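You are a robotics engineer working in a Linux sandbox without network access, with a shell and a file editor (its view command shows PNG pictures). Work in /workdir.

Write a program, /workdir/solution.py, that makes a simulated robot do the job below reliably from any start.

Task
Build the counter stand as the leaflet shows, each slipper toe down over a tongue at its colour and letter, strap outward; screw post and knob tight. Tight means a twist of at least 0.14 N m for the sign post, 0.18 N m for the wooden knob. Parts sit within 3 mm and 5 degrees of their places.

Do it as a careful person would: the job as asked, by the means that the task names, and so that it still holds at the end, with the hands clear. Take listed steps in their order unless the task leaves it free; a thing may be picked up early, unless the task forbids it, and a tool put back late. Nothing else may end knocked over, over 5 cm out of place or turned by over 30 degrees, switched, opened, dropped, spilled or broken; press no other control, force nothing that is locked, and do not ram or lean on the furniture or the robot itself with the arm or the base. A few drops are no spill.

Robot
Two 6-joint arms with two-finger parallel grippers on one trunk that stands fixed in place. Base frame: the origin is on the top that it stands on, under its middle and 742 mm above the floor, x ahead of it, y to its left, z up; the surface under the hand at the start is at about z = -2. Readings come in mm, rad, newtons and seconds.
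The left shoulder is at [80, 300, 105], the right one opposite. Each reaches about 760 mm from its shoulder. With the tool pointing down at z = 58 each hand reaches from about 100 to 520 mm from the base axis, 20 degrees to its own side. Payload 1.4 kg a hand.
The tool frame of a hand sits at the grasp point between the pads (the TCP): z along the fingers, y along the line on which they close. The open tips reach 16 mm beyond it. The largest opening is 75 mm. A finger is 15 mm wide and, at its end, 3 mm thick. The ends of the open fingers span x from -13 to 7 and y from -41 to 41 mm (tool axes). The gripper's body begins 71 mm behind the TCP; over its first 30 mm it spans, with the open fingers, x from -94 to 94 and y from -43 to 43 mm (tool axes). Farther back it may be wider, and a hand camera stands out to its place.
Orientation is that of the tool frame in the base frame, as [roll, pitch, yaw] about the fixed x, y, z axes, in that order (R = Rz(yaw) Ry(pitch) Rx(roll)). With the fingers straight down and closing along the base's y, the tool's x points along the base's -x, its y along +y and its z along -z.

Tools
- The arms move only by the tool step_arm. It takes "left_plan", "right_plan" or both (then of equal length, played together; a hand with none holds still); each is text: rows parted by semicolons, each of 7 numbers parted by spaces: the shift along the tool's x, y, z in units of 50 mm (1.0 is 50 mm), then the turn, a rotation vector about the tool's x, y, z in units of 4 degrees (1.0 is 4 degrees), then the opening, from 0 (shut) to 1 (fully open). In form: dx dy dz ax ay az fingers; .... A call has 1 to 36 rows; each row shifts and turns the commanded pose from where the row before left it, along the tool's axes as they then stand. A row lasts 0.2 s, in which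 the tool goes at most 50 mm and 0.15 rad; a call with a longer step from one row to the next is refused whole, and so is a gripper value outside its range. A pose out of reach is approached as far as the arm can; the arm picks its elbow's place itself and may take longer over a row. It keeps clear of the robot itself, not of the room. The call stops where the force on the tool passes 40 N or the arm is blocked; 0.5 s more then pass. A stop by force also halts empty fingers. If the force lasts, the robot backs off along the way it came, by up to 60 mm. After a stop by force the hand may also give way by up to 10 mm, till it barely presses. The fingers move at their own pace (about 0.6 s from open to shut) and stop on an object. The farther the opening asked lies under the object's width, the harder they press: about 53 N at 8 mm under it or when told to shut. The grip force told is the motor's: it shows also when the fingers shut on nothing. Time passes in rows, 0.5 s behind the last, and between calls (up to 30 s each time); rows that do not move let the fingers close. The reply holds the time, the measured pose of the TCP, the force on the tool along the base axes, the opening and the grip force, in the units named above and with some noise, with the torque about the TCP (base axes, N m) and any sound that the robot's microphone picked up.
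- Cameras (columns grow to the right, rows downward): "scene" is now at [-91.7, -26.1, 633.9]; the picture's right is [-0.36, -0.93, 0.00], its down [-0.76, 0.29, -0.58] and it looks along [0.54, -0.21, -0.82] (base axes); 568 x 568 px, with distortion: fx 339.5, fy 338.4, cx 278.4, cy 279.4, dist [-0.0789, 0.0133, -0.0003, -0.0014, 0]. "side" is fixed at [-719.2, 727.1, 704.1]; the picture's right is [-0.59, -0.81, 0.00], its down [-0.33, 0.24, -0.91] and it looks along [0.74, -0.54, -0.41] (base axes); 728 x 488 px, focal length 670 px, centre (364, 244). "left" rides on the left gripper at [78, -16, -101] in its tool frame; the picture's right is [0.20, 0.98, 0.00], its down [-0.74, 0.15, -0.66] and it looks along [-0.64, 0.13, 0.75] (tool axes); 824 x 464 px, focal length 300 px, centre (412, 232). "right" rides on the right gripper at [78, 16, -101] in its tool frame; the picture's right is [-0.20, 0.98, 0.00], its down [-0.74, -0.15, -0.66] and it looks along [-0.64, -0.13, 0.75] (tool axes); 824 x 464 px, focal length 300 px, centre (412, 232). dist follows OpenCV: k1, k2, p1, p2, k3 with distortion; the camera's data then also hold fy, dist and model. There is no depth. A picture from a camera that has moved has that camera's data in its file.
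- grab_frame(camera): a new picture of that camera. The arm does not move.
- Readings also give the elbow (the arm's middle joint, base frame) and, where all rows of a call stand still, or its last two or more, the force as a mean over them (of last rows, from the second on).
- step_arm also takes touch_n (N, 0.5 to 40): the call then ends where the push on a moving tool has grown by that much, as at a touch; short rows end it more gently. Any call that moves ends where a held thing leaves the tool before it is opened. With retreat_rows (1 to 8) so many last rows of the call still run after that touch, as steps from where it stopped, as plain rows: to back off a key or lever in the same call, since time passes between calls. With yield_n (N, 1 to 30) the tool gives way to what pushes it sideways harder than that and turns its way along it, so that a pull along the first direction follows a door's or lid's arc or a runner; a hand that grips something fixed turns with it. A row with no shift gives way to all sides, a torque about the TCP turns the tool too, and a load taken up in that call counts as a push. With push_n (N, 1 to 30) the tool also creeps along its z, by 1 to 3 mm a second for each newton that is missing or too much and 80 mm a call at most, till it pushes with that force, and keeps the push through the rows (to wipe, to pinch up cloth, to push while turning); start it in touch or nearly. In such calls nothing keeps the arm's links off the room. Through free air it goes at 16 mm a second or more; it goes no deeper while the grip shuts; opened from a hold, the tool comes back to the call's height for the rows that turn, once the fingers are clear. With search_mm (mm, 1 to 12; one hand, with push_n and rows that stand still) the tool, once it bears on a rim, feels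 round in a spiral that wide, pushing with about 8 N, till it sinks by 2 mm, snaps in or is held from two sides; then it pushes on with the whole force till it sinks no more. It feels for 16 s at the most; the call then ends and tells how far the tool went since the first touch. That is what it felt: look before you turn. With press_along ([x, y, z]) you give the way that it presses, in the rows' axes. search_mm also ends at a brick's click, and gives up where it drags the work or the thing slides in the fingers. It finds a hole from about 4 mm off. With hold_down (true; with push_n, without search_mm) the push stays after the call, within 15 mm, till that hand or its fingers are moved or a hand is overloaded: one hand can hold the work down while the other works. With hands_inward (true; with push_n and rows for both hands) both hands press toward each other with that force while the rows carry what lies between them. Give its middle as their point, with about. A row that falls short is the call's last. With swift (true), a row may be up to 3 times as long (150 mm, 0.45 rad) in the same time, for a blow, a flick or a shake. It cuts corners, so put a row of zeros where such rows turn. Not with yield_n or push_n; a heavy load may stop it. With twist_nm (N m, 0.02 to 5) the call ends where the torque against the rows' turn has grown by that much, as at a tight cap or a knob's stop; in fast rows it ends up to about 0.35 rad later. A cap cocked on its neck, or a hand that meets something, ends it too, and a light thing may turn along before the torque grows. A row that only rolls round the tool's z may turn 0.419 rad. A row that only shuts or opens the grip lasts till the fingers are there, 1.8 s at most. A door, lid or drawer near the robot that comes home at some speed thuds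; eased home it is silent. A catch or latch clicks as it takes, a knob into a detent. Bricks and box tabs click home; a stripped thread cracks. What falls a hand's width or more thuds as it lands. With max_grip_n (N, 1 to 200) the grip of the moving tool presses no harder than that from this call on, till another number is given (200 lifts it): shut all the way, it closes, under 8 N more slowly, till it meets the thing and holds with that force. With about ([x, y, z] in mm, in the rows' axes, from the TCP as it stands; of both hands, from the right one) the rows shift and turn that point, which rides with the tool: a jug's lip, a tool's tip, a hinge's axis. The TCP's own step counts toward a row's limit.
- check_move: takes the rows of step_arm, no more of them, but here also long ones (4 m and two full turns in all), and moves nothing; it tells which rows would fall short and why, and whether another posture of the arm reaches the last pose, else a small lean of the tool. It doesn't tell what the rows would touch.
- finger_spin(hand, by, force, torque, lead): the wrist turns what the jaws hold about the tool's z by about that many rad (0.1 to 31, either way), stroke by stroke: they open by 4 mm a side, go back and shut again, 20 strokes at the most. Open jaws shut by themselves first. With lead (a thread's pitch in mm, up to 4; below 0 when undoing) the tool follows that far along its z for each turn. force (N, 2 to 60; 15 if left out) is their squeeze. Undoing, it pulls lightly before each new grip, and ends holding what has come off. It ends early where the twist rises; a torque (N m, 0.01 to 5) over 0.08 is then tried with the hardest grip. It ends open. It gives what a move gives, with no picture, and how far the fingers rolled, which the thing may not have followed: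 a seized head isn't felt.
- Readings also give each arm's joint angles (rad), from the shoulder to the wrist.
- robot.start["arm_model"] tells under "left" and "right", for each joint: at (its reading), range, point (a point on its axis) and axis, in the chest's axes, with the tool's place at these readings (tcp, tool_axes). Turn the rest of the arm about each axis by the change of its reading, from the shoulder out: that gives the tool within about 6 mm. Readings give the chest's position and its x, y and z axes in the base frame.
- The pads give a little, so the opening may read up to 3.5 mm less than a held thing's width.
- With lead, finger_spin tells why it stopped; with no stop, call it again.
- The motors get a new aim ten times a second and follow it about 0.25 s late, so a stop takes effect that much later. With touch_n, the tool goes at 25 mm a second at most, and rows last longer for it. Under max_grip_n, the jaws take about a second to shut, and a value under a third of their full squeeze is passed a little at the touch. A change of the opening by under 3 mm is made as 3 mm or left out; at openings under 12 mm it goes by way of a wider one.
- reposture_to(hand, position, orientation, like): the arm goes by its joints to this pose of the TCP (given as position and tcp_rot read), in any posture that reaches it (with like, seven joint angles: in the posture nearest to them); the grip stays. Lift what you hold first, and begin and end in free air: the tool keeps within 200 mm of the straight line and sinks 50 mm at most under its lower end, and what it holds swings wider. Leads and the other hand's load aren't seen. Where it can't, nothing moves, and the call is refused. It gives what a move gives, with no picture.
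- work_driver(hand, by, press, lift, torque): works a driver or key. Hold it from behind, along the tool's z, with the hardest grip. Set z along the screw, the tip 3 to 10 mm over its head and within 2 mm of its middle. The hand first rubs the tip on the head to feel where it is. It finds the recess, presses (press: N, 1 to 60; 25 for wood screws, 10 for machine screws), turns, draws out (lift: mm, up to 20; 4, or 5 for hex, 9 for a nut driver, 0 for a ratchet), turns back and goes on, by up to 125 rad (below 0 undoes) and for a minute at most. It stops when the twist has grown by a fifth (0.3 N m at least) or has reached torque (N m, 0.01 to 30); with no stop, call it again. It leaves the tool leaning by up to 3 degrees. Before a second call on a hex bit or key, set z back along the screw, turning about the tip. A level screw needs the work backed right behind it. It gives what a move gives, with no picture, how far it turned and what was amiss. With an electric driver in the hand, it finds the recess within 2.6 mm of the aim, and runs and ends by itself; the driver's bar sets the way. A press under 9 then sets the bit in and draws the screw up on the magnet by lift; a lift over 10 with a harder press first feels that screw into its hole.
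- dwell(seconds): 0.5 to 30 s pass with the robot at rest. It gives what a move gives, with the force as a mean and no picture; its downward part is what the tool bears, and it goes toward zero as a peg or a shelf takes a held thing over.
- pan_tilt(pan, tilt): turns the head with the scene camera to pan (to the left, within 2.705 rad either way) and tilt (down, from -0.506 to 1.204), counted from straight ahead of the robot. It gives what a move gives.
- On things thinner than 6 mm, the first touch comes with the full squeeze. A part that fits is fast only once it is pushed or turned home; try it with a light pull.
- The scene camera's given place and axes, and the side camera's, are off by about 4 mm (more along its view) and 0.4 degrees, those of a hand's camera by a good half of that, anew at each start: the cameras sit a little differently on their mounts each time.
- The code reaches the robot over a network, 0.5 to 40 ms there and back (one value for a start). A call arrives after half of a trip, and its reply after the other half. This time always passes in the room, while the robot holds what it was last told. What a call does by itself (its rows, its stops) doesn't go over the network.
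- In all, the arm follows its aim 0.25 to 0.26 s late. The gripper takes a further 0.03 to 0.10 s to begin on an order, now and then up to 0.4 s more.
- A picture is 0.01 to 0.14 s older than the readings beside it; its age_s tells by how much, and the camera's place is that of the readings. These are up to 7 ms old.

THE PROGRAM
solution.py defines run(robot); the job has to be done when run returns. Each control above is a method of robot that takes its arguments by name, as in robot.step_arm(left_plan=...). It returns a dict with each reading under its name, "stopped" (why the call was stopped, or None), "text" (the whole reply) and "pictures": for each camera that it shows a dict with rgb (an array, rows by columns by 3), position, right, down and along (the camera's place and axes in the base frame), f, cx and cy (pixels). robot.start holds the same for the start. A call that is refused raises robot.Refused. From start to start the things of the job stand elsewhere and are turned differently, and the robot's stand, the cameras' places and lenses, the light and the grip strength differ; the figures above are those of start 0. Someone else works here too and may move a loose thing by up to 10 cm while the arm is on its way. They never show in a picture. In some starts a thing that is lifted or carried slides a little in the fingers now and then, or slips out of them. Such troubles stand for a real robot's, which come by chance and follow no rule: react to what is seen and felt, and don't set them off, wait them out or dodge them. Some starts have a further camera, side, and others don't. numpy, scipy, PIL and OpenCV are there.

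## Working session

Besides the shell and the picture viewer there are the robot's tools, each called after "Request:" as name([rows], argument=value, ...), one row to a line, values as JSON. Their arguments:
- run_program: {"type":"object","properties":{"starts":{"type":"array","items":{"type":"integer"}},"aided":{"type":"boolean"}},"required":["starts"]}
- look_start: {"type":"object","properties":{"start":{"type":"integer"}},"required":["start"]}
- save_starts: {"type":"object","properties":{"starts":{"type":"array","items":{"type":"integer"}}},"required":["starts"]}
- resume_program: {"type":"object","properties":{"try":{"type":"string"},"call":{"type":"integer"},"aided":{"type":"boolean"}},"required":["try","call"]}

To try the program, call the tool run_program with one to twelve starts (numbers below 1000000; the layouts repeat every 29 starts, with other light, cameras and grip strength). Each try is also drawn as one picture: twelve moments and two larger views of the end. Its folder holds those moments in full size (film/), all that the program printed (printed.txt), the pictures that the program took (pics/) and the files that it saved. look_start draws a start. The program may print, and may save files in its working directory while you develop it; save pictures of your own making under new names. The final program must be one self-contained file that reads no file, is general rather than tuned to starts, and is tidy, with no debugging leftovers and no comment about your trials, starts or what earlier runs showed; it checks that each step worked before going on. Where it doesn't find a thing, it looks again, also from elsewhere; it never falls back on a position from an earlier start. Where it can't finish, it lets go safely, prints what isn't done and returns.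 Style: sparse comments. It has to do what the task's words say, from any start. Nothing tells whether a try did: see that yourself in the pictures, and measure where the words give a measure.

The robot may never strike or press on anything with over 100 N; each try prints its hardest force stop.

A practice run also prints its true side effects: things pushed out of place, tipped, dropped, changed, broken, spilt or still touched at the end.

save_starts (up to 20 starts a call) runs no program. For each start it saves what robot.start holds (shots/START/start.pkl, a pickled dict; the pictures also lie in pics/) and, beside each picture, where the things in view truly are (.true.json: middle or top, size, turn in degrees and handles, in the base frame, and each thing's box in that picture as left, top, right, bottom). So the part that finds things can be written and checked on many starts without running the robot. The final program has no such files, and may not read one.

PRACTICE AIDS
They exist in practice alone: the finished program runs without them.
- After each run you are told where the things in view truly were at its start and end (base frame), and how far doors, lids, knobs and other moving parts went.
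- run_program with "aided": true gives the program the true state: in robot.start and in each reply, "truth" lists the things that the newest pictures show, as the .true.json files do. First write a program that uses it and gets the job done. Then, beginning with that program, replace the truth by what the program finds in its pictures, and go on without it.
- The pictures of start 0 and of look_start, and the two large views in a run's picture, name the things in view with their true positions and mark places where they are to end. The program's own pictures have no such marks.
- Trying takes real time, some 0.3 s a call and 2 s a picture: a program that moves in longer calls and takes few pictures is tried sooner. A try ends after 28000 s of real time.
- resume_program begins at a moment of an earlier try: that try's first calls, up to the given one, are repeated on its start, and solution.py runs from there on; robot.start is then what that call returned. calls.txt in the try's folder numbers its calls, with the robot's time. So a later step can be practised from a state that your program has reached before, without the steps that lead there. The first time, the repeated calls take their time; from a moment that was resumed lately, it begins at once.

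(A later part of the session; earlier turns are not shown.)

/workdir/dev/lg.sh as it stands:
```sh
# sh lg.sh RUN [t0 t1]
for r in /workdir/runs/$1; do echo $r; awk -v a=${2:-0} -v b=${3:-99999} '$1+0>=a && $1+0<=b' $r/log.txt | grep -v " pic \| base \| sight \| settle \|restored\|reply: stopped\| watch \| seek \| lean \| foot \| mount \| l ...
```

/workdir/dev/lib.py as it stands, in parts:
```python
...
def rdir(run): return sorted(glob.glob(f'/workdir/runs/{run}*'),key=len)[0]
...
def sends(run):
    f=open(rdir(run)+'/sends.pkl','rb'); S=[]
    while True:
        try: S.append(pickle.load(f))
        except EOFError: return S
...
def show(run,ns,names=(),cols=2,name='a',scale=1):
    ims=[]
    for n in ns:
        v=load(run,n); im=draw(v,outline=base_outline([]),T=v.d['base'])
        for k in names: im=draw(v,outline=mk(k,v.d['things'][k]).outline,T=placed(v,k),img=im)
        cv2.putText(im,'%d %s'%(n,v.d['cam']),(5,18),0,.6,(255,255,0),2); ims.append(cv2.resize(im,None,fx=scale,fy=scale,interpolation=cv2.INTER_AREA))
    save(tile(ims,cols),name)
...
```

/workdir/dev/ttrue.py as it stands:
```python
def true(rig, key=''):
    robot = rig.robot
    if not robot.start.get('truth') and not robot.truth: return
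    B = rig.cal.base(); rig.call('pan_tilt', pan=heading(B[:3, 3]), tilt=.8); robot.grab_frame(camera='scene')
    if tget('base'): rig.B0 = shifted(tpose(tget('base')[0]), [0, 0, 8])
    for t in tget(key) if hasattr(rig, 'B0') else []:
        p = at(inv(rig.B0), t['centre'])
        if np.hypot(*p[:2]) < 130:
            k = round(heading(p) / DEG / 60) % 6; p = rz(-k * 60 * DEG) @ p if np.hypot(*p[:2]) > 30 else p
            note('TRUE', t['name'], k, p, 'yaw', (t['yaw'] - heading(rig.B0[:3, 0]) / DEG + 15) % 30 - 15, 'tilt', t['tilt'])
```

```bash
cd /workdir/dev; sh lg.sh 039_start85 1353 1500 | grep stroke | cut -c1-110; cat > q.py <<'E'
from lib import *
S=sends('039_start85')
for s in S:
    if 665<s['n']<700 and s['o'].get('twist_nm') or 715<s['n']<728 and s['o'].get('twist_nm'): print(s['n'],len(s['aims']),s['r0'],s['reading'],(s['a0']-s['r0'])*1000,s['aims'][-1],s['stop'] and s['stop'][:16])
print([s['text'] for s in S if s['stop'] and s['n']>665][0][:300])
ns=[int(f[-8:-4]) for f in sorted(glob.glob(rdir('039_start85')+'/views/*.pkl'))]
print([n for n in ns if 655<n<720])
show('039_start85',[n for n in ns if 660<n<700][:4],['post'],scale=.7)
E
python3 q.py; for s in 62 65 71 77 80 58; do echo $s; grep "stroke\|SCREW" ../runs/039_start$s/log.txt | sed 's/stopped in row /S/' | awk '$2=="SCREW"{printf "\n %s: ",$3;next}{printf "%s%d ", ($5=="None"?"":$5"@"$4":"),$6}'; echo; done
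```

```text
1366.4 stroke 0.00 0.17 None 113.77 22.80 [0.13 -0.16 0.07] [-4.6 -0.5 0.1]
1374.1 stroke 0.32 0.17 stopped in row 3  5.40 22.80 [-0.02 0.02 -0.08] [-1.0 1.7 -0.2]
1379.0 stroke 0.48 0.28 stopped in row 4  1.18 23.10 [0.03 0.05 -0.09] [-1.0 1.1 -1.1]
1383.6 stroke 0.48 0.28 stopped in row 3  0.25 23.10 [0.31 -0.10 -0.08] [-0.1 0.3 -2.2]
1392.0 stroke 0.48 0.19 None 29.75 23.10 [0.28 -0.84 0.00] [-4.2 -1.4 4.5]
1399.0 stroke 0.48 0.17 stopped in row 7  30.17 23.10 [0.14 -0.02 -0.09] [-1.1 0.9 -1.4]
1404.6 stroke 0.63 0.28 stopped in row 4  1.86 22.80 [0.14 0.17 -0.06] [-0.8 1.8 -1.6]
1410.5 stroke 0.63 0.28 stopped in row 7  7.38 22.80 [0.13 0.13 -0.12] [-0.4 2.0 -1.6]
1415.6 stroke 0.63 0.19 stopped in row 3  0.06 22.80 [0.31 -0.11 -0.04] [-1.0 0.8 -2.0]
1433.1 stroke 0.00 0.17 stopped in row 3  1.44 23.10 [0.14 -0.08 -0.08] [-1.4 1.5 -1.8]
1437.5 stroke 0.16 0.28 stopped in row 3  0.23 22.80 [0.18 -0.14 -0.10] [-0.1 1.1 -0.9]
1445.7 stroke 0.16 0.28 None 30.81 22.80 [0.8 -1.1 0.1] [-6.4 -4.6 4.1]
1451.7 stroke 0.16 0.19 stopped in row 4  3.33 22.80 [0.20 -0.09 -0.07] [-1.4 1.3 -1.7]
1469.9 stroke 0.00 0.17 stopped in row 4  13.85 23.70 [0.02 0.11 -0.13] [-0.7 1.1 -0.2]
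1475.5 stroke 0.16 0.28 stopped in row 4  3.44 23.70 [0.36 -0.20 -0.06] [-1.4 0.2 -1.9]
1480.4 stroke 0.16 0.28 stopped in row 4  4.03 23.70 [0.20 -0.16 -0.14] [-1.3 2.2 -1.7]
1485.1 stroke 0.16 0.19 stopped in row 3  2.12 23.70 [0.25 -0.17 -0.06] [0.0 0.3 -1.6]
668 19 [-0.59 -0.27  1.85  1.34  0.74 -1.23] [ 0.05 -0.25  1.83  1.37 -0.78  1.2 ] [-2.38  8.63 -6.82  3.7  -1.43 -2.03] [ 0.05 -0.24  1.83  1.37 -0.79  1.2 ] None
672 19 [-0.59 -0.27  1.85  1.34  0.74 -1.23] [-0.57 -0.33  1.9   1.24  0.69 -1.05] [-2.    2.65 -2.21 -2.81 -2.28 -2.63] [ 0.05 -0.24  1.83  1.37 -0.79  1.2 ] stopped in row 3
676 22 [-0.59 -0.26  1.84  1.35  0.74 -1.24] [-0.57 -0.3   1.88  1.28  0.71 -1.13] [-7.3  -2.01  4.44 -8.15 -1.9   5.76] [-0.46 -0.51  2.06  0.96  0.41 -0.53] stopped in row 6
680 22 [-0.59 -0.27  1.85  1.34  0.73 -1.23] [-0.55 -0.37  1.93  1.17  0.65 -0.95] [-6.44  9.22 -4.48  5.   -1.82 -2.77] [-0.46 -0.51  2.06  0.96  0.41 -0.53] stopped in row 1
684 22 [-0.59 -0.27  1.85  1.34  0.73 -1.23] [-0.57 -0.35  1.92  1.21  0.67 -1.01] [-0.47  6.13 -3.28 -3.87  0.77 -0.64] [-0.46 -0.51  2.06  0.96  0.41 -0.53] stopped in row 8
696 19 [-0.59 -0.26  1.84  1.34  0.74 -1.22] [-0.54 -0.41  1.97  1.1   0.61 -0.82] [ -4.4    5.88   7.73  -7.12 -14.53  -4.18] [ 0.05 -0.24  1.84  1.36 -0.79  1.2 ] stopped in row 5
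720 19 [-0.58 -0.27  1.85  1.34  0.73 -1.22] [ 0.04 -0.26  1.84  1.35 -0.78  1.17] [-5.5  12.23  8.58 -6.9  -8.49 -1.38] [ 0.05 -0.24  1.84  1.36 -0.79  1.2 ] None
724 19 [-0.59 -0.27  1.85  1.33  0.75 -1.22] [-0.58 -0.29  1.87  1.3   0.74 -1.17] [  0.03  10.93   7.25  -5.54 -23.47  -2.93] [ 0.05 -0.24  1.85  1.36 -0.79  1.2 ] stopped in row 3
time_s: 1236.3
left_position: [297.1, 238.9, 193.5]
left_tcp_rot: [3.124, 0.756, -2.546]
left_contact_force: [-0.4, 2.0, -0.2]
left_torque: [0.11, 0.06, -0.04]
left_finger_gap: 23.4
left_finger_force: 56.6
left_joint angles: [0.571, -0.333, 0.0, 1.902, 1.236, 2.262, 1.052]
left_elbow: [4.0, 336.0, 3
[664, 688, 689, 692, 712, 713, 716]
62

 right: 131 130 131 131 131 131 131 131 131 131 S3@0.17:6 S15@0.28:17 S4@0.28:1 S4@0.19:0 
 left: 120 120 120 120 120 120 120 120 120 120 120 120 120 120 120 120 120 S10@0.21:54 27 27 27 S3@0.21:0 27 27 27 S3@0.21:1 S8@0.32:4 S7@0.32:3 27 S3@0.21:0 S7@0.32:5 27 27 S3@0.21:0 S3@0.32:0 27 27 S3@0.21:0 27 27 S3@0.23:0 
65

 right: 95 95 95 95 95 95 95 95 95 95 95 95 95 95 95 S7@0.17:28 S4@0.28:1 S5@0.28:2 S10@0.19:9 
71

 left: 131 132 131 131 131 131 131 132 132 132 S4@0.17:12 S10@0.28:10 27 S3@0.19:0 
 left: 114 114 S15@0.21:88 29 29 29 113 113 114 114 113 113 114 114 114 114 114 114 114 114 S12@0.21:66 27 27 28 S3@0.21:1 S4@0.32:1 28 S7@0.23:6 
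77

 left: 125 125 126 126 125 125 125 125 125 125 125 S8@0.17:32 27 27 S8@0.19:5 
 left: 119 120 119 120 119 120 120 119 119 119 120 119 119 119 119 119 119 S12@0.21:70 27 S4@0.32:0 27 S3@0.21:0 S4@0.32:1 S3@0.32:0 27 S2@0.21:0 S4@0.32:1 S3@0.32:0 27 S2@0.21:0 S4@0.32:0 S3@0.32:0 27 S3@0.21:0 S4@0.32:0 S4@0.32:1 S4@0.23:0 
80

 left: S6@0.17:16 29 29 29 119 119 119 119 119 119 119 119 119 119 119 S6@0.17:16 S15@0.28:18 S7@0.28:6 S3@0.19:0 
 right: 120 120 120 120 120 120 119 120 119 120 120 119 119 120 119 120 120 S12@0.21:69 S10@0.32:8 S3@0.32:0 28 S3@0.21:0 S4@0.32:0 S3@0.32:0 S3@0.23:0 
58

 right: 126 126 125 126 125 126 126 126 125 126 S19@0.17:109 S12@0.28:10 S4@0.28:0 S3@0.19:0 
 right: 119 119 119 119 119 119 119 119 119 119 119 119 120 119 119 119 120 S11@0.21:56 28 27 S13@0.23:14 S3@0.21:1 S14@0.32:15 S5@0.32:3 S3@0.23:0 
```

View /workdir/v/a.jpg

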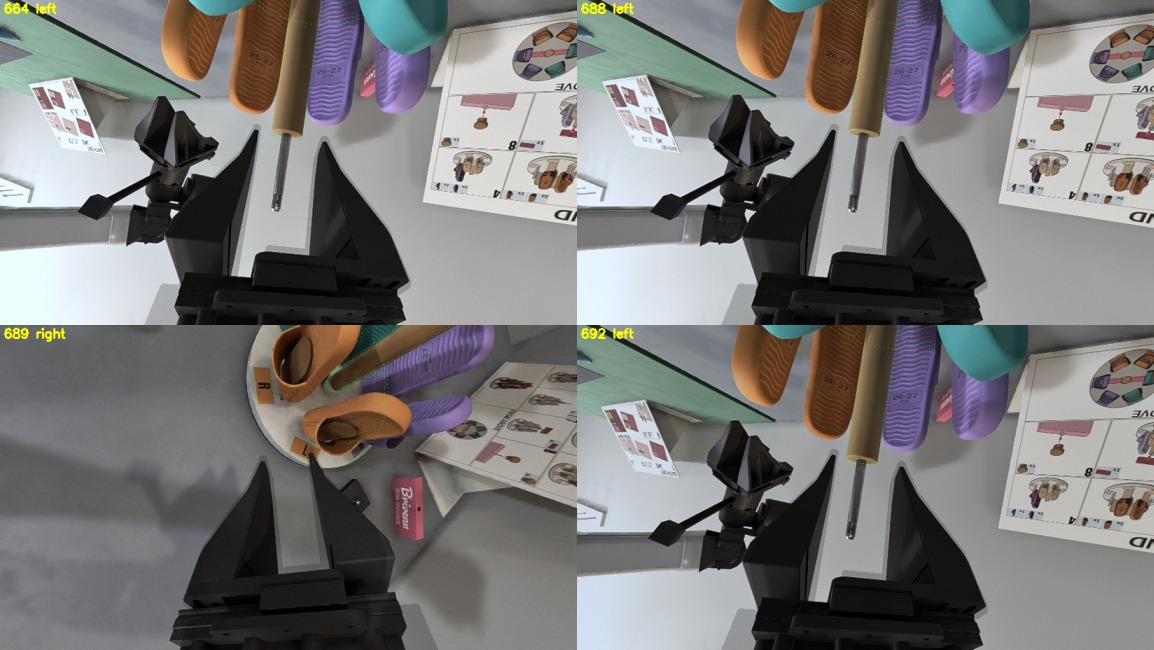

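```bash
cd /workdir/dev && wc -l *.py | tail -60 && cat build.sh
```

```text
   581 arm.py
   422 carry.py
     1 cp.py
    86 devtools.py
    72 e.py
     4 ed.py
    47 f1.py
    59 f2.py
     6 f3.py
    14 f4.py
    20 f5.py
    10 f6.py
    10 fin.py
    22 fin2.py
    96 geo.py
   483 job.py
    70 kin.py
    13 lay.py
   103 lib.py
     9 mkcp.py
   126 models.py
    15 mont.py
   229 parts.py
   157 plan.py
     8 q.py
    21 q2.py
    23 s1.py
    22 s2.py
    25 s3.py
    25 s4.py
   266 scout.py
    96 see.py
    28 t10.py
     9 t12.py
     6 t13.py
     9 t14.py
    12 t15.py
    16 t16.py
    43 t17.py
    17 t18.py
    32 t19.py
    39 tboot.py
     6 tlib.py
    10 ttrue.py
   164 vis.py
  3532 total
cd /workdir/dev; for f in geo kin plan vis models parts see arm scout carry job; do [ -f $f.py ] && { cat $f.py; echo; echo; }; done > ../solution.py; cat devtools.py ttrue.py "$@" >> ../solution.py; echo "run = safe(run)" >> ../solution.py; python3 -m py_compile ../solution.py
```

```bash
cd /workdir/dev && cat job.py
```

```text
# The leaflet's steps.

class Job(Carrier):
    def __init__(self, rig):
        super().__init__(rig)
        self.tongues, self.slippers = {}, {}

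    def stand(self, k=0, r=0.0, z=0.0, turn=0.0):
        return self.rig.cal.base() @ pose(rz((60 * k + turn) * DEG), polar(60 * k * DEG) * r + z * UP)

    def hover(self, thing, goals, lo, hi, target=None):
        """Hold the thing over one of the goals with both cameras on it; lo and hi bound the part of it that matters."""
        for attempt in range(4):
            goal, way = self.bring(thing, goals)
            arm, backdrops = thing.hand, len(self.rig.backdrops)
            low = goal.T @ inv(thing.grip)
            q = arm.chain.ik(np.array([shifted(low, goal.rise * UP), low, backed(low, way, 50)]))[0]
            self.travel(arm, q[0])
            self.watch(arm, at(thing.place, corners(lo, hi)), [thing.name, target and target.name], q)
            if target:
                self.rig.loosen(target, np.multiply(target.play[0], [0.6, 0.6, 0.1, 0.6, 0.4, 0.4]), target.play[1])
            self.check_held(thing, beside=target)
            if attempt < 2 and len(self.rig.backdrops) > backdrops:
                continue
            if self.place_costs(arm, thing, inv(thing.grip)[None], np.array([thing.width]), [goal], 2)[0][0, 0] < 20:
                return goal, way
        raise Trouble("the %s keeps shifting in the fingers" % thing.name)

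    def move(self, thing, poses, pace):
        thing.hand.trace([T @ inv(thing.grip) for T in poses], pace)

    def mount(self, thing, T):
        """Measure where a part has come to rest on the stand."""
        thing.T, thing.mounted, thing.lost = T, True, False
        self.rig.loosen(thing, *thing.play)
        if not self.rig.observe(self.rig.arms, thing)[0] and not self.measure(thing, *thing.play):
            thing.mounted, thing.lost, thing.home = False, True, None
            raise Trouble("the %s did not stay in its place" % thing.name)
        note("MOUNTED", thing.name, untwist(inv(T) @ thing.T) * [1, 1, 1, 57, 57, 57])

    def set_tongue(self, k):
        goals = [self.goal(self.stand(k, SLOT_R, -17, turn), 38) for turn in (90, -90)]
        rack = self.rig.things["rack"]
        if k not in self.tongues or self.tongues[k] in rack.seats:
            self.tongues[k] = min(rack.seats, key=lambda tongue: self.pick_costs(tongue, goals)[0].min())
        if not self.tongues[k].mounted:
            self.insert(self.tongues[k], goals)
        self.rig.free_slots.remove(k)

    def insert(self, tongue, goals):
        goal, way = self.hover(tongue, goals, [-18, 0, -18], [18, 0, 50])
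        arm, tongue.home = tongue.hand, shifted(goal.T, -5 * UP)
        for attempt in range(10):
            mouth = shifted(goal.T, 17 * UP)
            self.move(tongue, [shifted(mouth, 9 * UP)], 5)
            arm.learn()
            self.check_held(tongue, STEADY)
            self.slot_in(tongue, shifted(goal.T, 17 * UP), attempt)
            note("slot", attempt, offset(tongue, mouth))
            if offset(tongue, mouth)[2] < -6:
                self.move(tongue, [shifted(mouth, -22 * UP)], 3)
                if offset(tongue, mouth)[2] < -13:
                    break
        else:
            raise Trouble("the %s does not go into its slot" % tongue.name)
        self.release(tongue, way)
        self.mount(tongue, shifted(goal.T, -5 * UP))

    def feel(self, thing, way, sides, attempt, within):
        """Lead the thing by way(side, size), a list of poses with the force to bear at each, as far as there is room."""
        arm = thing.hand
        space = arm.space(hand_balls(arm.gap))

        def fits(stages):
            q, room = arm.chain.ik(np.array([T for T, _ in stages]) @ inv(thing.grip))
            return room.min() > 0 and space.clearance(q, 10).min() > 4

        for size in (1, 0.6, 0.25, 0):
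            options = [way(side, size) for side in sides if not size or fits(way(side, size))]
            if options:
                poses, forces = zip(*options[attempt % len(options)])
                note("feel", size, len(options))
                self.move(thing, [shifted(poses[0], 4 * UP)], 7)
                trim = arm.settle(poses[0] @ inv(thing.grip), within, thing.grip[:3, 3], 4)
                return arm.trace([T @ inv(thing.grip) for T in poses[1:]], 2.2, forces[1:], thing.grip[:3, 3], trim)

    def slot_in(self, tongue, mouth, attempt):
        """Drag one corner across the slot till it drops in, slide it to the slot's end and set the tongue upright."""
        def way(side, size):
            u, v = side
            corner = pose(p=[18 * u, 2 * v, 0])
            return [(mouth @ pose(p=[x * u, y * v, z]) @ corner @ pose(ry(tilt * u * size * DEG) @ rx(-lean * v * size * DEG)) @ inv(corner),
                     mouth[:3, :3] @ np.multiply(force, [u * size, v * size, -1]))
                    for x, y, z, tilt, lean, *force in ((-5, -2.3, 4, 8, 10, 0, 0, 0), (-5, -2.3, 0, 8, 10, 0, 0, 0), (-5, -2.3, -1, 8, 10, 0, 0, 1),
                                                        (-4, 0, -2, 8, 8, 0, 2, 1), (0, 0, -4, 8, 0, 2, 0.5, 1), (0, 0, -5, 0, 0, 1.5, 0, 1.5),
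                                                        (0, 0, -11, 0, 0, 0, 0, 1.5))]

        self.feel(tongue, way, ((1, 1), (-1, -1), (1, -1), (-1, 1)), attempt, 2)

    def set_slipper(self, k):
        colour, foot = PLACES[k]
        if k not in self.slippers:
            pair = [t for t in self.rig.things.values() if isinstance(t, Slipper) and t.colour == colour]
            for slipper, side in zip(sorted(pair, key=lambda t: t.rightness), "LR"):
                self.slippers[PLACES.index((colour, side))] = slipper
                slipper.rightness = 99 if side == "R" else -99
                slipper.wear(side)
        if not self.slippers[k].mounted:
            self.hang(self.slippers[k], k)
        for _ in range(3):
            if not self.straighten(self.slippers[k], k):
                break

    def hanging(self, k, height, sideways=0.0, outward=0.0):
        """The axes of a slipper over tongue k, at its toe, when it leans toward its little toe and outward."""
        lean = rx(sideways * DEG * (1 if PLACES[k][1] == "R" else -1)) @ ry(outward * DEG)
        return self.stand(k, SLOT_R, height) @ pose(lean @ axes([1, 0, 0], -UP))

    def hang(self, slipper, k):
        tongue = self.tongues[k]
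        goals = [self.goal(self.hanging(k, early) @ pose(p=[0, -82, -20]), 114 - early, early / 10) for early in (0, 15, 30, 45, 57)]
        goal, way = self.hover(slipper, goals, [-25, 20, 10], [25, 125, 25], tongue)
        arm = slipper.hand
        if slipper.width > 30 and arm.gap < 0.8 * slipper.width:
            arm.grip(5.5)

        def over(height, gap, *lean):
            tip = at(tongue.T, [0, 0, 122]) - self.stand(k, SLOT_R, 100)[:3, 3]
            toe = shifted(self.hanging(k, height, *lean), tip * np.clip(height / 70, 0, 1))
            return toe @ pose(p=-at(slipper.strain, [0, 82, gap]))

        slipper.home = self.poised(k)
        for attempt in range(5):
            self.move(slipper, [over(110, 25)], 4)
            arm.learn()
            self.check_held(slipper, STEADY, tongue)
            self.move(slipper, [over(103, 25 + attempt), over(91, 25 + attempt), over(83, 18.5 - attempt), over(58, 19.5)], 2.5)
            miss = offset(slipper, over(58, 19.5))
            note("threading", miss, arm.force)
            self.check_held(slipper, STEADY, tongue)
            miss = at(inv(over(58, 19.5)), at(slipper.place, [0, 57, 20])) - [0, 57, 20]
            note("threaded", miss)
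            if miss[1] > -8 and abs(miss[2]) < 7:
                break
            arm.line(shifted(arm.T, (50 + miss[1]) * UP), 5)
        else:
            raise Trouble("the %s does not go over its tongue" % slipper.name)
        self.move(slipper, [over((172 - goal.rise) / 2, 20)], 4)
        self.poise(slipper, k, way, 112 - goal.rise)

    def poised(self, k, height=0.0, share=1.0, sideways=0.0):
        """Balanced on its toe and leaning lightly on the tongue, a slipper does not tip sideways."""
        return self.hanging(k, height, sideways - 0.7, 4.2 * share) @ pose(p=[0, -82, -18.5])

    def poise(self, slipper, k, way, height, sideways=0.0):
        ends = np.array([self.poised(k, height, share, sideways) for share in (1, 0.7, 0.4, 0)])
        costs = price(slipper.hand, slipper, ends @ inv(slipper.grip), np.full(len(ends), slipper.width), 0, 2)[0]
        end = ends[np.argmax(np.r_[np.isfinite(costs[:-1]), True])]
        self.move(slipper, [shifted(end, 4 * UP), end], 3)
        note("lowered", slipper.width, slipper.hand.gap, lie(self, k, slipper.place))
        self.release(slipper, way)
        self.mount(slipper, self.poised(k))
        note("REST", k, lie(self, k, slipper.T), " true", truek(self, k))

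    def straighten(self, slipper, k):
        """Take a slipper that has tipped sideways by its heel and poise it anew; tells whether that was tried."""
        askew = offset(slipper, self.poised(k))[0] * (1 if slipper.foot == "R" else -1)
        if abs(askew) < 5:
            return False
        heel = (slipper.grasps[:, 1, 3] < -10) & (slipper.costs < 1)
        grasps, widths = slipper.grasps[heel], slipper.widths[heel]
        choice = self.regrasp(slipper, [slipper.T, self.poised(k, 4), self.poised(k, -2)], grasps, widths, 2.0 * (widths < 30))
        if choice:
            arm, g, (way, *_, back) = choice
            note("RETAKE", arm.name, widths[g], askew)
            self.mount(slipper, slipper.T)
            if self.close_on(arm, slipper.T @ grasps[g], way, widths[g], slipper):
                self.attach(slipper, arm, widths[g], slipper.T)
                self.check_held(slipper)
                self.poise(slipper, k, back, -2, -0.5 * np.sign(askew))
        return bool(choice)

    def regrasp(self, thing, stages, grasps, widths, costs):
        """Bring up the hand best suited to lead a mounted thing through the stages; gives it, its grasp and its ways."""
        prices = np.array([[price(arm, thing, T @ grasps, widths, 0) for T in stages] for arm in self.rig.arms])
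        total = prices[:, :, 0].sum(1) + costs
        k, g = np.unravel_index(total.argmin(), total.shape)
        if np.isinf(total[k, g]):
            return None
        arm, ways = self.rig.arms[k], prices[k, :, 1, g]
        arm.opening = opening(widths[g])
        self.approach(arm, stages[0] @ grasps[g], ways[0])
        return arm, g, ways

    def seat(self, thing, goal, top, depth, target=None):
        """Tip the hole in the thing's underside onto the pin that ends top above the goal, then set the thing upright."""
        def way(side, size):
            tip, D = shifted(goal.T, top * UP + polar(2.4 * attempt) * np.clip(0.5 * (attempt - 1), 0, 2.2)), rz(side * DEG)
            size = size * (1 if target else 0.35)
            return [(tip @ pose(D @ ry(tilt * size * DEG) @ D.T, D @ [x * size, 0, z]), tip[:3, :3] @ D @ [-pull * size, 0, -push])
                    for x, z, tilt, pull, push in ((1.5, 3, 8, 0, 0), (1.5, -1, 8, 0, 0), (1.5, -2, 8, 0, 0.5), (0, -2, 8, 1.3, 0.5),
                                                   (0, -3, 0, 0.6, 1), (0, -6, 0, 0, 0.5))]

        for attempt in range(12):
            self.move(thing, [shifted(goal.T, (top + 8) * UP)], 4)
            thing.hand.learn()
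            self.check_held(thing, STEADY, target)
            self.feel(thing, way, (0, 180, 90, 270), attempt, 0.8)
            note("seat", attempt, offset(thing, goal.T) - top * UP, thing.hand.force)
            if offset(thing, goal.T)[2] < top - depth + 0.5:
                self.check_held(thing, STEADY, target)
                note("seated?", offset(thing, goal.T) - top * UP)
                if offset(thing, goal.T)[2] < top - depth and np.hypot(*offset(thing, goal.T)[:2]) < 1.2 * depth:
                    return
        raise Trouble("the %s does not go onto its pin" % thing.name)

    def arc(self, arm, thing, A, G, gap, widest=True):
        """The widest or the nearest range of turns about the axis of A through which the arm can carry the grasp G."""
        angles = np.arange(-360, 361, 6) * DEG
        turns = np.tile(np.eye(4), (len(angles), 1, 1))
        turns[:, :3, :3] = spin(2, angles)
        q, room = arm.chain.ik(A @ turns @ G)
        ok = room > (0.12 if widest else 0.03)
        if ok.any():
            ok[ok] = arm.space(hand_balls(gap, 9), [thing.name], True).clearance(q[ok], 14) > (12 if widest else 9)
        runs, count = ndimage.label(ok)
        spans = [angles[runs == k + 1] for k in range(count)]
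        span = max(spans, key=lambda a: len(a) if widest else -np.abs(a).min(), default=[0.0])
        return span[-1], span[0]

    def swing(self, arm, A, G, to, pace=0.135, **options):
        """Carry the grasp round the axis of A to that angle; tells why it stopped, and the angle reached."""
        def angle():
            return arm.turned + wrap(heading((inv(A) @ arm.T @ inv(G))[:3, 0]) - arm.turned)

        start = angle()
        stop = arm.through([A @ pose(rz(start + (to - start) * s)) @ G for s in eased(abs(to - start), pace, 5 if options else 2)], **options)
        arm.turned = (start + to) / 2
        arm.turned = angle()
        return stop, arm.turned

    def make_room(self, arm, A, G, hi, lo):
        self.give_way(arm, arm.chain.ik(np.array([A @ pose(rz(a)) @ G for a in np.linspace(hi, lo, 12)]))[0], 30)

    def goals(self, thing):
        if isinstance(thing, Sign):
            return [self.goal(self.stand(z=192, turn=a), 76, 0 if a % 180 == 0 else 1.5) for a in range(0, 360, 30)]
        z = 6 if isinstance(thing, Post) else 248
        return [self.goal(self.stand(z=z, turn=a), 22, twist=70 * DEG) for a in range(0, 360, 15)]

    def start_thread(self, thing, depth, target=None):
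        """Set the thing on its threaded pin, which enters it by depth, and turn it till it holds."""
        goal, way = self.hover(thing, self.goals(thing), [-13, -13, -110 if target else -20], [13, 13, 28 if target else 60], target)
        arm = thing.hand
        for _ in range(4):
            self.seat(thing, goal, depth, 0.55 * depth, target)
            A, G = shifted(goal.T, -2 * UP), inv(thing.grip)
            lo = max(self.arc(arm, thing, shifted(goal.T, z * UP), G, thing.width + 12, False)[1] for z in (0, 8))
            self.make_room(arm, A, G, 0, lo)
            arm.turned, thing.mounted = 0, True
            self.swing(arm, A, G, lo, 0.1)
            before = offset(thing, goal.T)[2]
            arm.line(shifted(arm.T, 6.5 * UP), 2)
            thing.mounted = offset(thing, goal.T)[2] - before < 3
            note("thread", lo / DEG, before, offset(thing, goal.T)[2] - before, arm.force)
            if thing.mounted:
                arm.anchor()
                arm.let_go()
                arm.jaws(thing.width + 18)
                thing.T = shifted(goal.T, -0.5 * UP)
                self.rig.cal.shake_base(1)
                self.swing(arm, goal.T, G, 0)
                return self.withdraw(arm, way)
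            self.swing(arm, shifted(goal.T, (depth + 4) * UP), G, 0, 0.1)
        raise Trouble("the thread of the %s does not catch" % thing.name)

    def wrench(self, thing, A, height):
        """The arm and grasp with the longest stroke round the thing, that stroke, and the angle and way to come in at.
        A deep grasp is preferred, since it bears more torque."""
        options, width = [], thing.widths[0]
        for arm, depth, (G, _, _) in product(self.rig.arms, (9, 4), fan([0, 0, height], [0, 1, 0], -UP, thing.swings, width)):
            G = G @ pose(p=depth * UP)
            hi, lo = self.arc(arm, thing, A, G, width + 18)
            angles = np.linspace(hi, lo, 9)
            cost, ways = price(arm, thing, np.array([A @ pose(rz(a)) @ G for a in angles]), np.full(9, width + 8), 0)
            options.append((cost.min() / 20 + (lo - hi) * (0.55 + depth / 20), arm, G, hi, lo, angles[cost.argmin()], ways[cost.argmin()]))
        best = min(options, key=lambda option: option[0])
        if best[0] > -20 * DEG:
            raise Trouble("no room to turn the %s" % thing.name)
        return best[1:]

    def screw(self, thing, home, height, torque):
        """Run the thing down in quick strokes, tighten it slowly, and try whether it then stands the torque."""
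        rig, gap = self.rig, thing.widths[0] + 18
        start = at(inv(self.stand()), thing.T[:3, 3])[2]
        arm, G, hi, lo, entry, way = self.wrench(thing, self.stand(z=home + 1), height)
        note("SCREW", arm.name, G[:3, 2], G[2, 0], hi / DEG, lo / DEG, entry / DEG, start)
        A = self.stand(z=start)
        self.make_room(arm, A, G, hi, lo)
        arm.opening, arm.turned = gap, entry
        self.approach(arm, A @ pose(rz(entry)) @ G, way)
        rig.loosen(thing, *thing.play)
        rig.observe([arm], thing)
        arm.line(self.stand(z=start) @ pose(rz(entry)) @ G, 10)

        def stroke(length, pace, limit):
            self.swing(arm, A, G, hi)
            arm.learn()
            arm.grip(200, 2)
            if abs(arm.gap - thing.widths[0]) > 6:
                raise Trouble("the fingers miss the %s" % thing.name)
            stop, reached = self.swing(arm, A, G, max(hi - length, lo), pace, twist_nm=limit)
            note("stroke", turns, limit, stop and stop[:17], (hi - reached) / DEG, arm.gap, arm.torque, arm.force)
            arm.jaws(gap)
            return "torque" in (stop or ""), hi - reached

        turns, tight = 0.0, False
        while not tight and turns < 10:
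            A = self.stand(z=max(home, start - 1.25 * turns))
            stopped, angle = stroke(np.pi, 0.135, torque + 0.03)
            turns += max(angle, 1) / (2 * np.pi)
            if stopped:
                for limit in (torque + 0.14, torque + 0.14, torque + 0.05):
                    stopped, angle = stroke(30 * DEG, 0.03, limit)
                tight = stopped and angle < 12 * DEG
        self.swing(arm, A, G, entry)
        self.withdraw(arm, way)
        rig.cal.shake_base(2)
        self.mount(thing, self.stand(z=home))
        if not tight or at(inv(self.stand()), thing.T[:3, 3])[2] > home + 2.5:
            raise Trouble("the %s does not get tight" % thing.name)

    def thread_sign(self, sign, post):
        goal, way = self.hover(sign, self.goals(sign), [-40, -10, -110], [40, 10, 50], post)
        sign.home = shifted(goal.T, -2 * UP)
        self.seat(sign, goal, 59, 3.5, post)
        for _ in range(8):
            z = offset(sign, goal.T)[2]
            note("sign down", offset(sign, goal.T), sign.hand.force)
            if z < 2:
                break
            rocking = [goal.T @ pose(rot(polar(a) * 1.5 * DEG * (a < 6)), max(z - 3.5 * a, -2) * UP) for a in np.arange(1, 5) * np.pi / 2]
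            self.move(sign, rocking, 3)
        self.release(sign, way)
        self.mount(sign, shifted(goal.T, -2 * UP))

    def skew(self, sign):
        return wrap(2 * heading((inv(self.stand()) @ sign.T)[:3, 0])) / 2

    def align_sign(self, sign):
        """Turn the sign to a degree short of its place, since tightening the knob takes it along a little."""
        rig, slack = self.rig, 0.0
        for _ in range(8):
            off = self.skew(sign) - DEG
            note("sign off", off / DEG, slack / DEG)
            if abs(off) < 1.5 * DEG:
                return
            off += np.sign(off) * slack
            for share in (1, 0.5, 0.25):
                stages = [sign.T @ pose(rz(-off * share * s)) for s in (0, 0.5, 1)]
                choice = self.regrasp(sign, stages, sign.grasps, sign.widths, np.where(sign.widths > 30, np.inf, sign.costs))
                if choice:
                    break
            else:
                break
            arm, g, (way, _, back) = choice
            rig.observe([arm], sign)
            A, G = sign.T, sign.grasps[g]
            if self.close_on(arm, A @ G, way, 20, sign):
                arm.turned = 0
                sign.T = A @ pose(rz(self.swing(arm, A, G, -off * share, 0.06)[1]))
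                arm.jaws(opening(20))
                self.withdraw(arm, back)
            self.mount(sign, sign.T)
            slack = np.clip(abs(off * share) - apart(A, sign.T)[1], 0, 4 * DEG)
        raise Trouble("the sign is not square to its place")

    def move_aside(self, thing):
        for _ in range(4):
            if thing.hand:
                self.put_down(thing, self.goals(thing))
            self.make_sure(thing)
            if self.prospect(thing, thing.T, [thing.costs] * 2) < MAKESHIFT + 5:
                return
            self.take(thing, self.goals(thing))

    def clear_way(self):
        """Move the sign and the knob now if the slippers on the stand would keep the hands from them."""
        for thing in (self.rig.things[name] for name in ("sign", "knob")):
            self.attempt(self.move_aside, (thing,))
            if thing.hand:
                self.put_down(thing)

    def set_post(self):
        post = self.rig.things["post"]
        if not post.mounted:
            self.start_thread(post, 6)
        self.screw(post, 0, 174, 0.14)

    def set_sign(self):
        sign = self.rig.things["sign"]
        if not sign.mounted:
            self.thread_sign(sign, self.rig.things["post"])
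        self.align_sign(sign)

    def set_knob(self):
        knob, sign = self.rig.things["knob"], self.rig.things["sign"]
        if not knob.mounted:
            self.start_thread(knob, 3, sign)
        for _ in range(3):
            self.screw(knob, 240, 21, 0.18)
            self.mount(sign, sign.T)
            if abs(self.skew(sign)) < 3.2 * DEG:
                return
            self.align_sign(sign)
        raise Trouble("the sign turns with the knob")

    def steps(self):
        yield "looking over the table", self.survey, ()
        for k in sorted(range(6), key=lambda k: -self.stand(k, SLOT_R)[0, 3]):
            yield "the tongue at %s %s" % PLACES[k], self.set_tongue, (k,)
        yield "making room round the stand", self.clear_way, ()
        for k in sorted(range(6), key=lambda k: ((k // 2 + 1) % 3, -self.stand(k, SLOT_R)[0, 3])):
            yield "the slipper at %s %s" % PLACES[k], self.set_slipper, (k,)
        yield "the post", self.set_post, ()
        yield "the sign", self.set_sign, ()
        yield "the knob", self.set_knob, ()

    def recover(self):
        """Free the hands, and see where a part that has left them has got to."""
        for arm in self.rig.arms:
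            if arm.held and arm.held.mounted:
                arm.let_go()
            for _ in range(2):
                if arm.space().clearance(arm.q)[0] < 4:
                    if not arm.held:
                        arm.jaws(max(arm.opening, arm.gap + 10))
                    self.withdraw(arm, int(bool(arm.held)))
        for thing in self.loose():
            if thing.lost and thing.source is not None:
                last, source, thing.source = thing.T, thing.source, None
                if thing.home is not None and np.hypot(*(last - thing.home)[:2, 3]) < 15:
                    with suppress(Trouble):
                        self.mount(thing, thing.home)
                elif np.hypot(*(last - source)[:2, 3]) < 15 and not thing.fallen:
                    thing.T, thing.lost = source, False
                    thing.lost = not self.measure(thing, [2, 2, 1, 1.5, 1.5, 3])
                if thing.lost:
                    thing.fallen = True
                    thing.T = pose(p=[*at(last, thing.middle)[:2], self.level(thing, last[:3, 3]) + 20]) @ pose(thing.rests[-1][:3, :3]) @ pose(p=-thing.middle)

    def attempt(self, step, arguments):
        for k in range(6):
            try:
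                if k:
                    self.recover()
                for arm in self.rig.arms:
                    if k in (2, 4) and arm.held:
                        self.put_down(arm.held)
                return step(*arguments)
            except (Trouble, self.rig.robot.Refused) as trouble:
                note("TROUBLE", trouble)
                reason = str(trouble)
        return reason

    def clear_hands(self):
        with suppress(Trouble, self.rig.robot.Refused):
            self.recover()
        for arm in sorted(self.rig.arms, key=lambda arm: not arm.held):
            with suppress(Trouble, self.rig.robot.Refused):
                if arm.held:
                    self.put_down(arm.held)
                arm.park()


def run(robot):
    job, reason = Job(Rig(robot)), None
    for name, step, arguments in job.steps():
        reason = reason or job.attempt(step, arguments)
        if reason:
            print("Not done:", name)
    job.clear_hands()
    print("Stopped: " + reason if reason else "The stand is built.")
```

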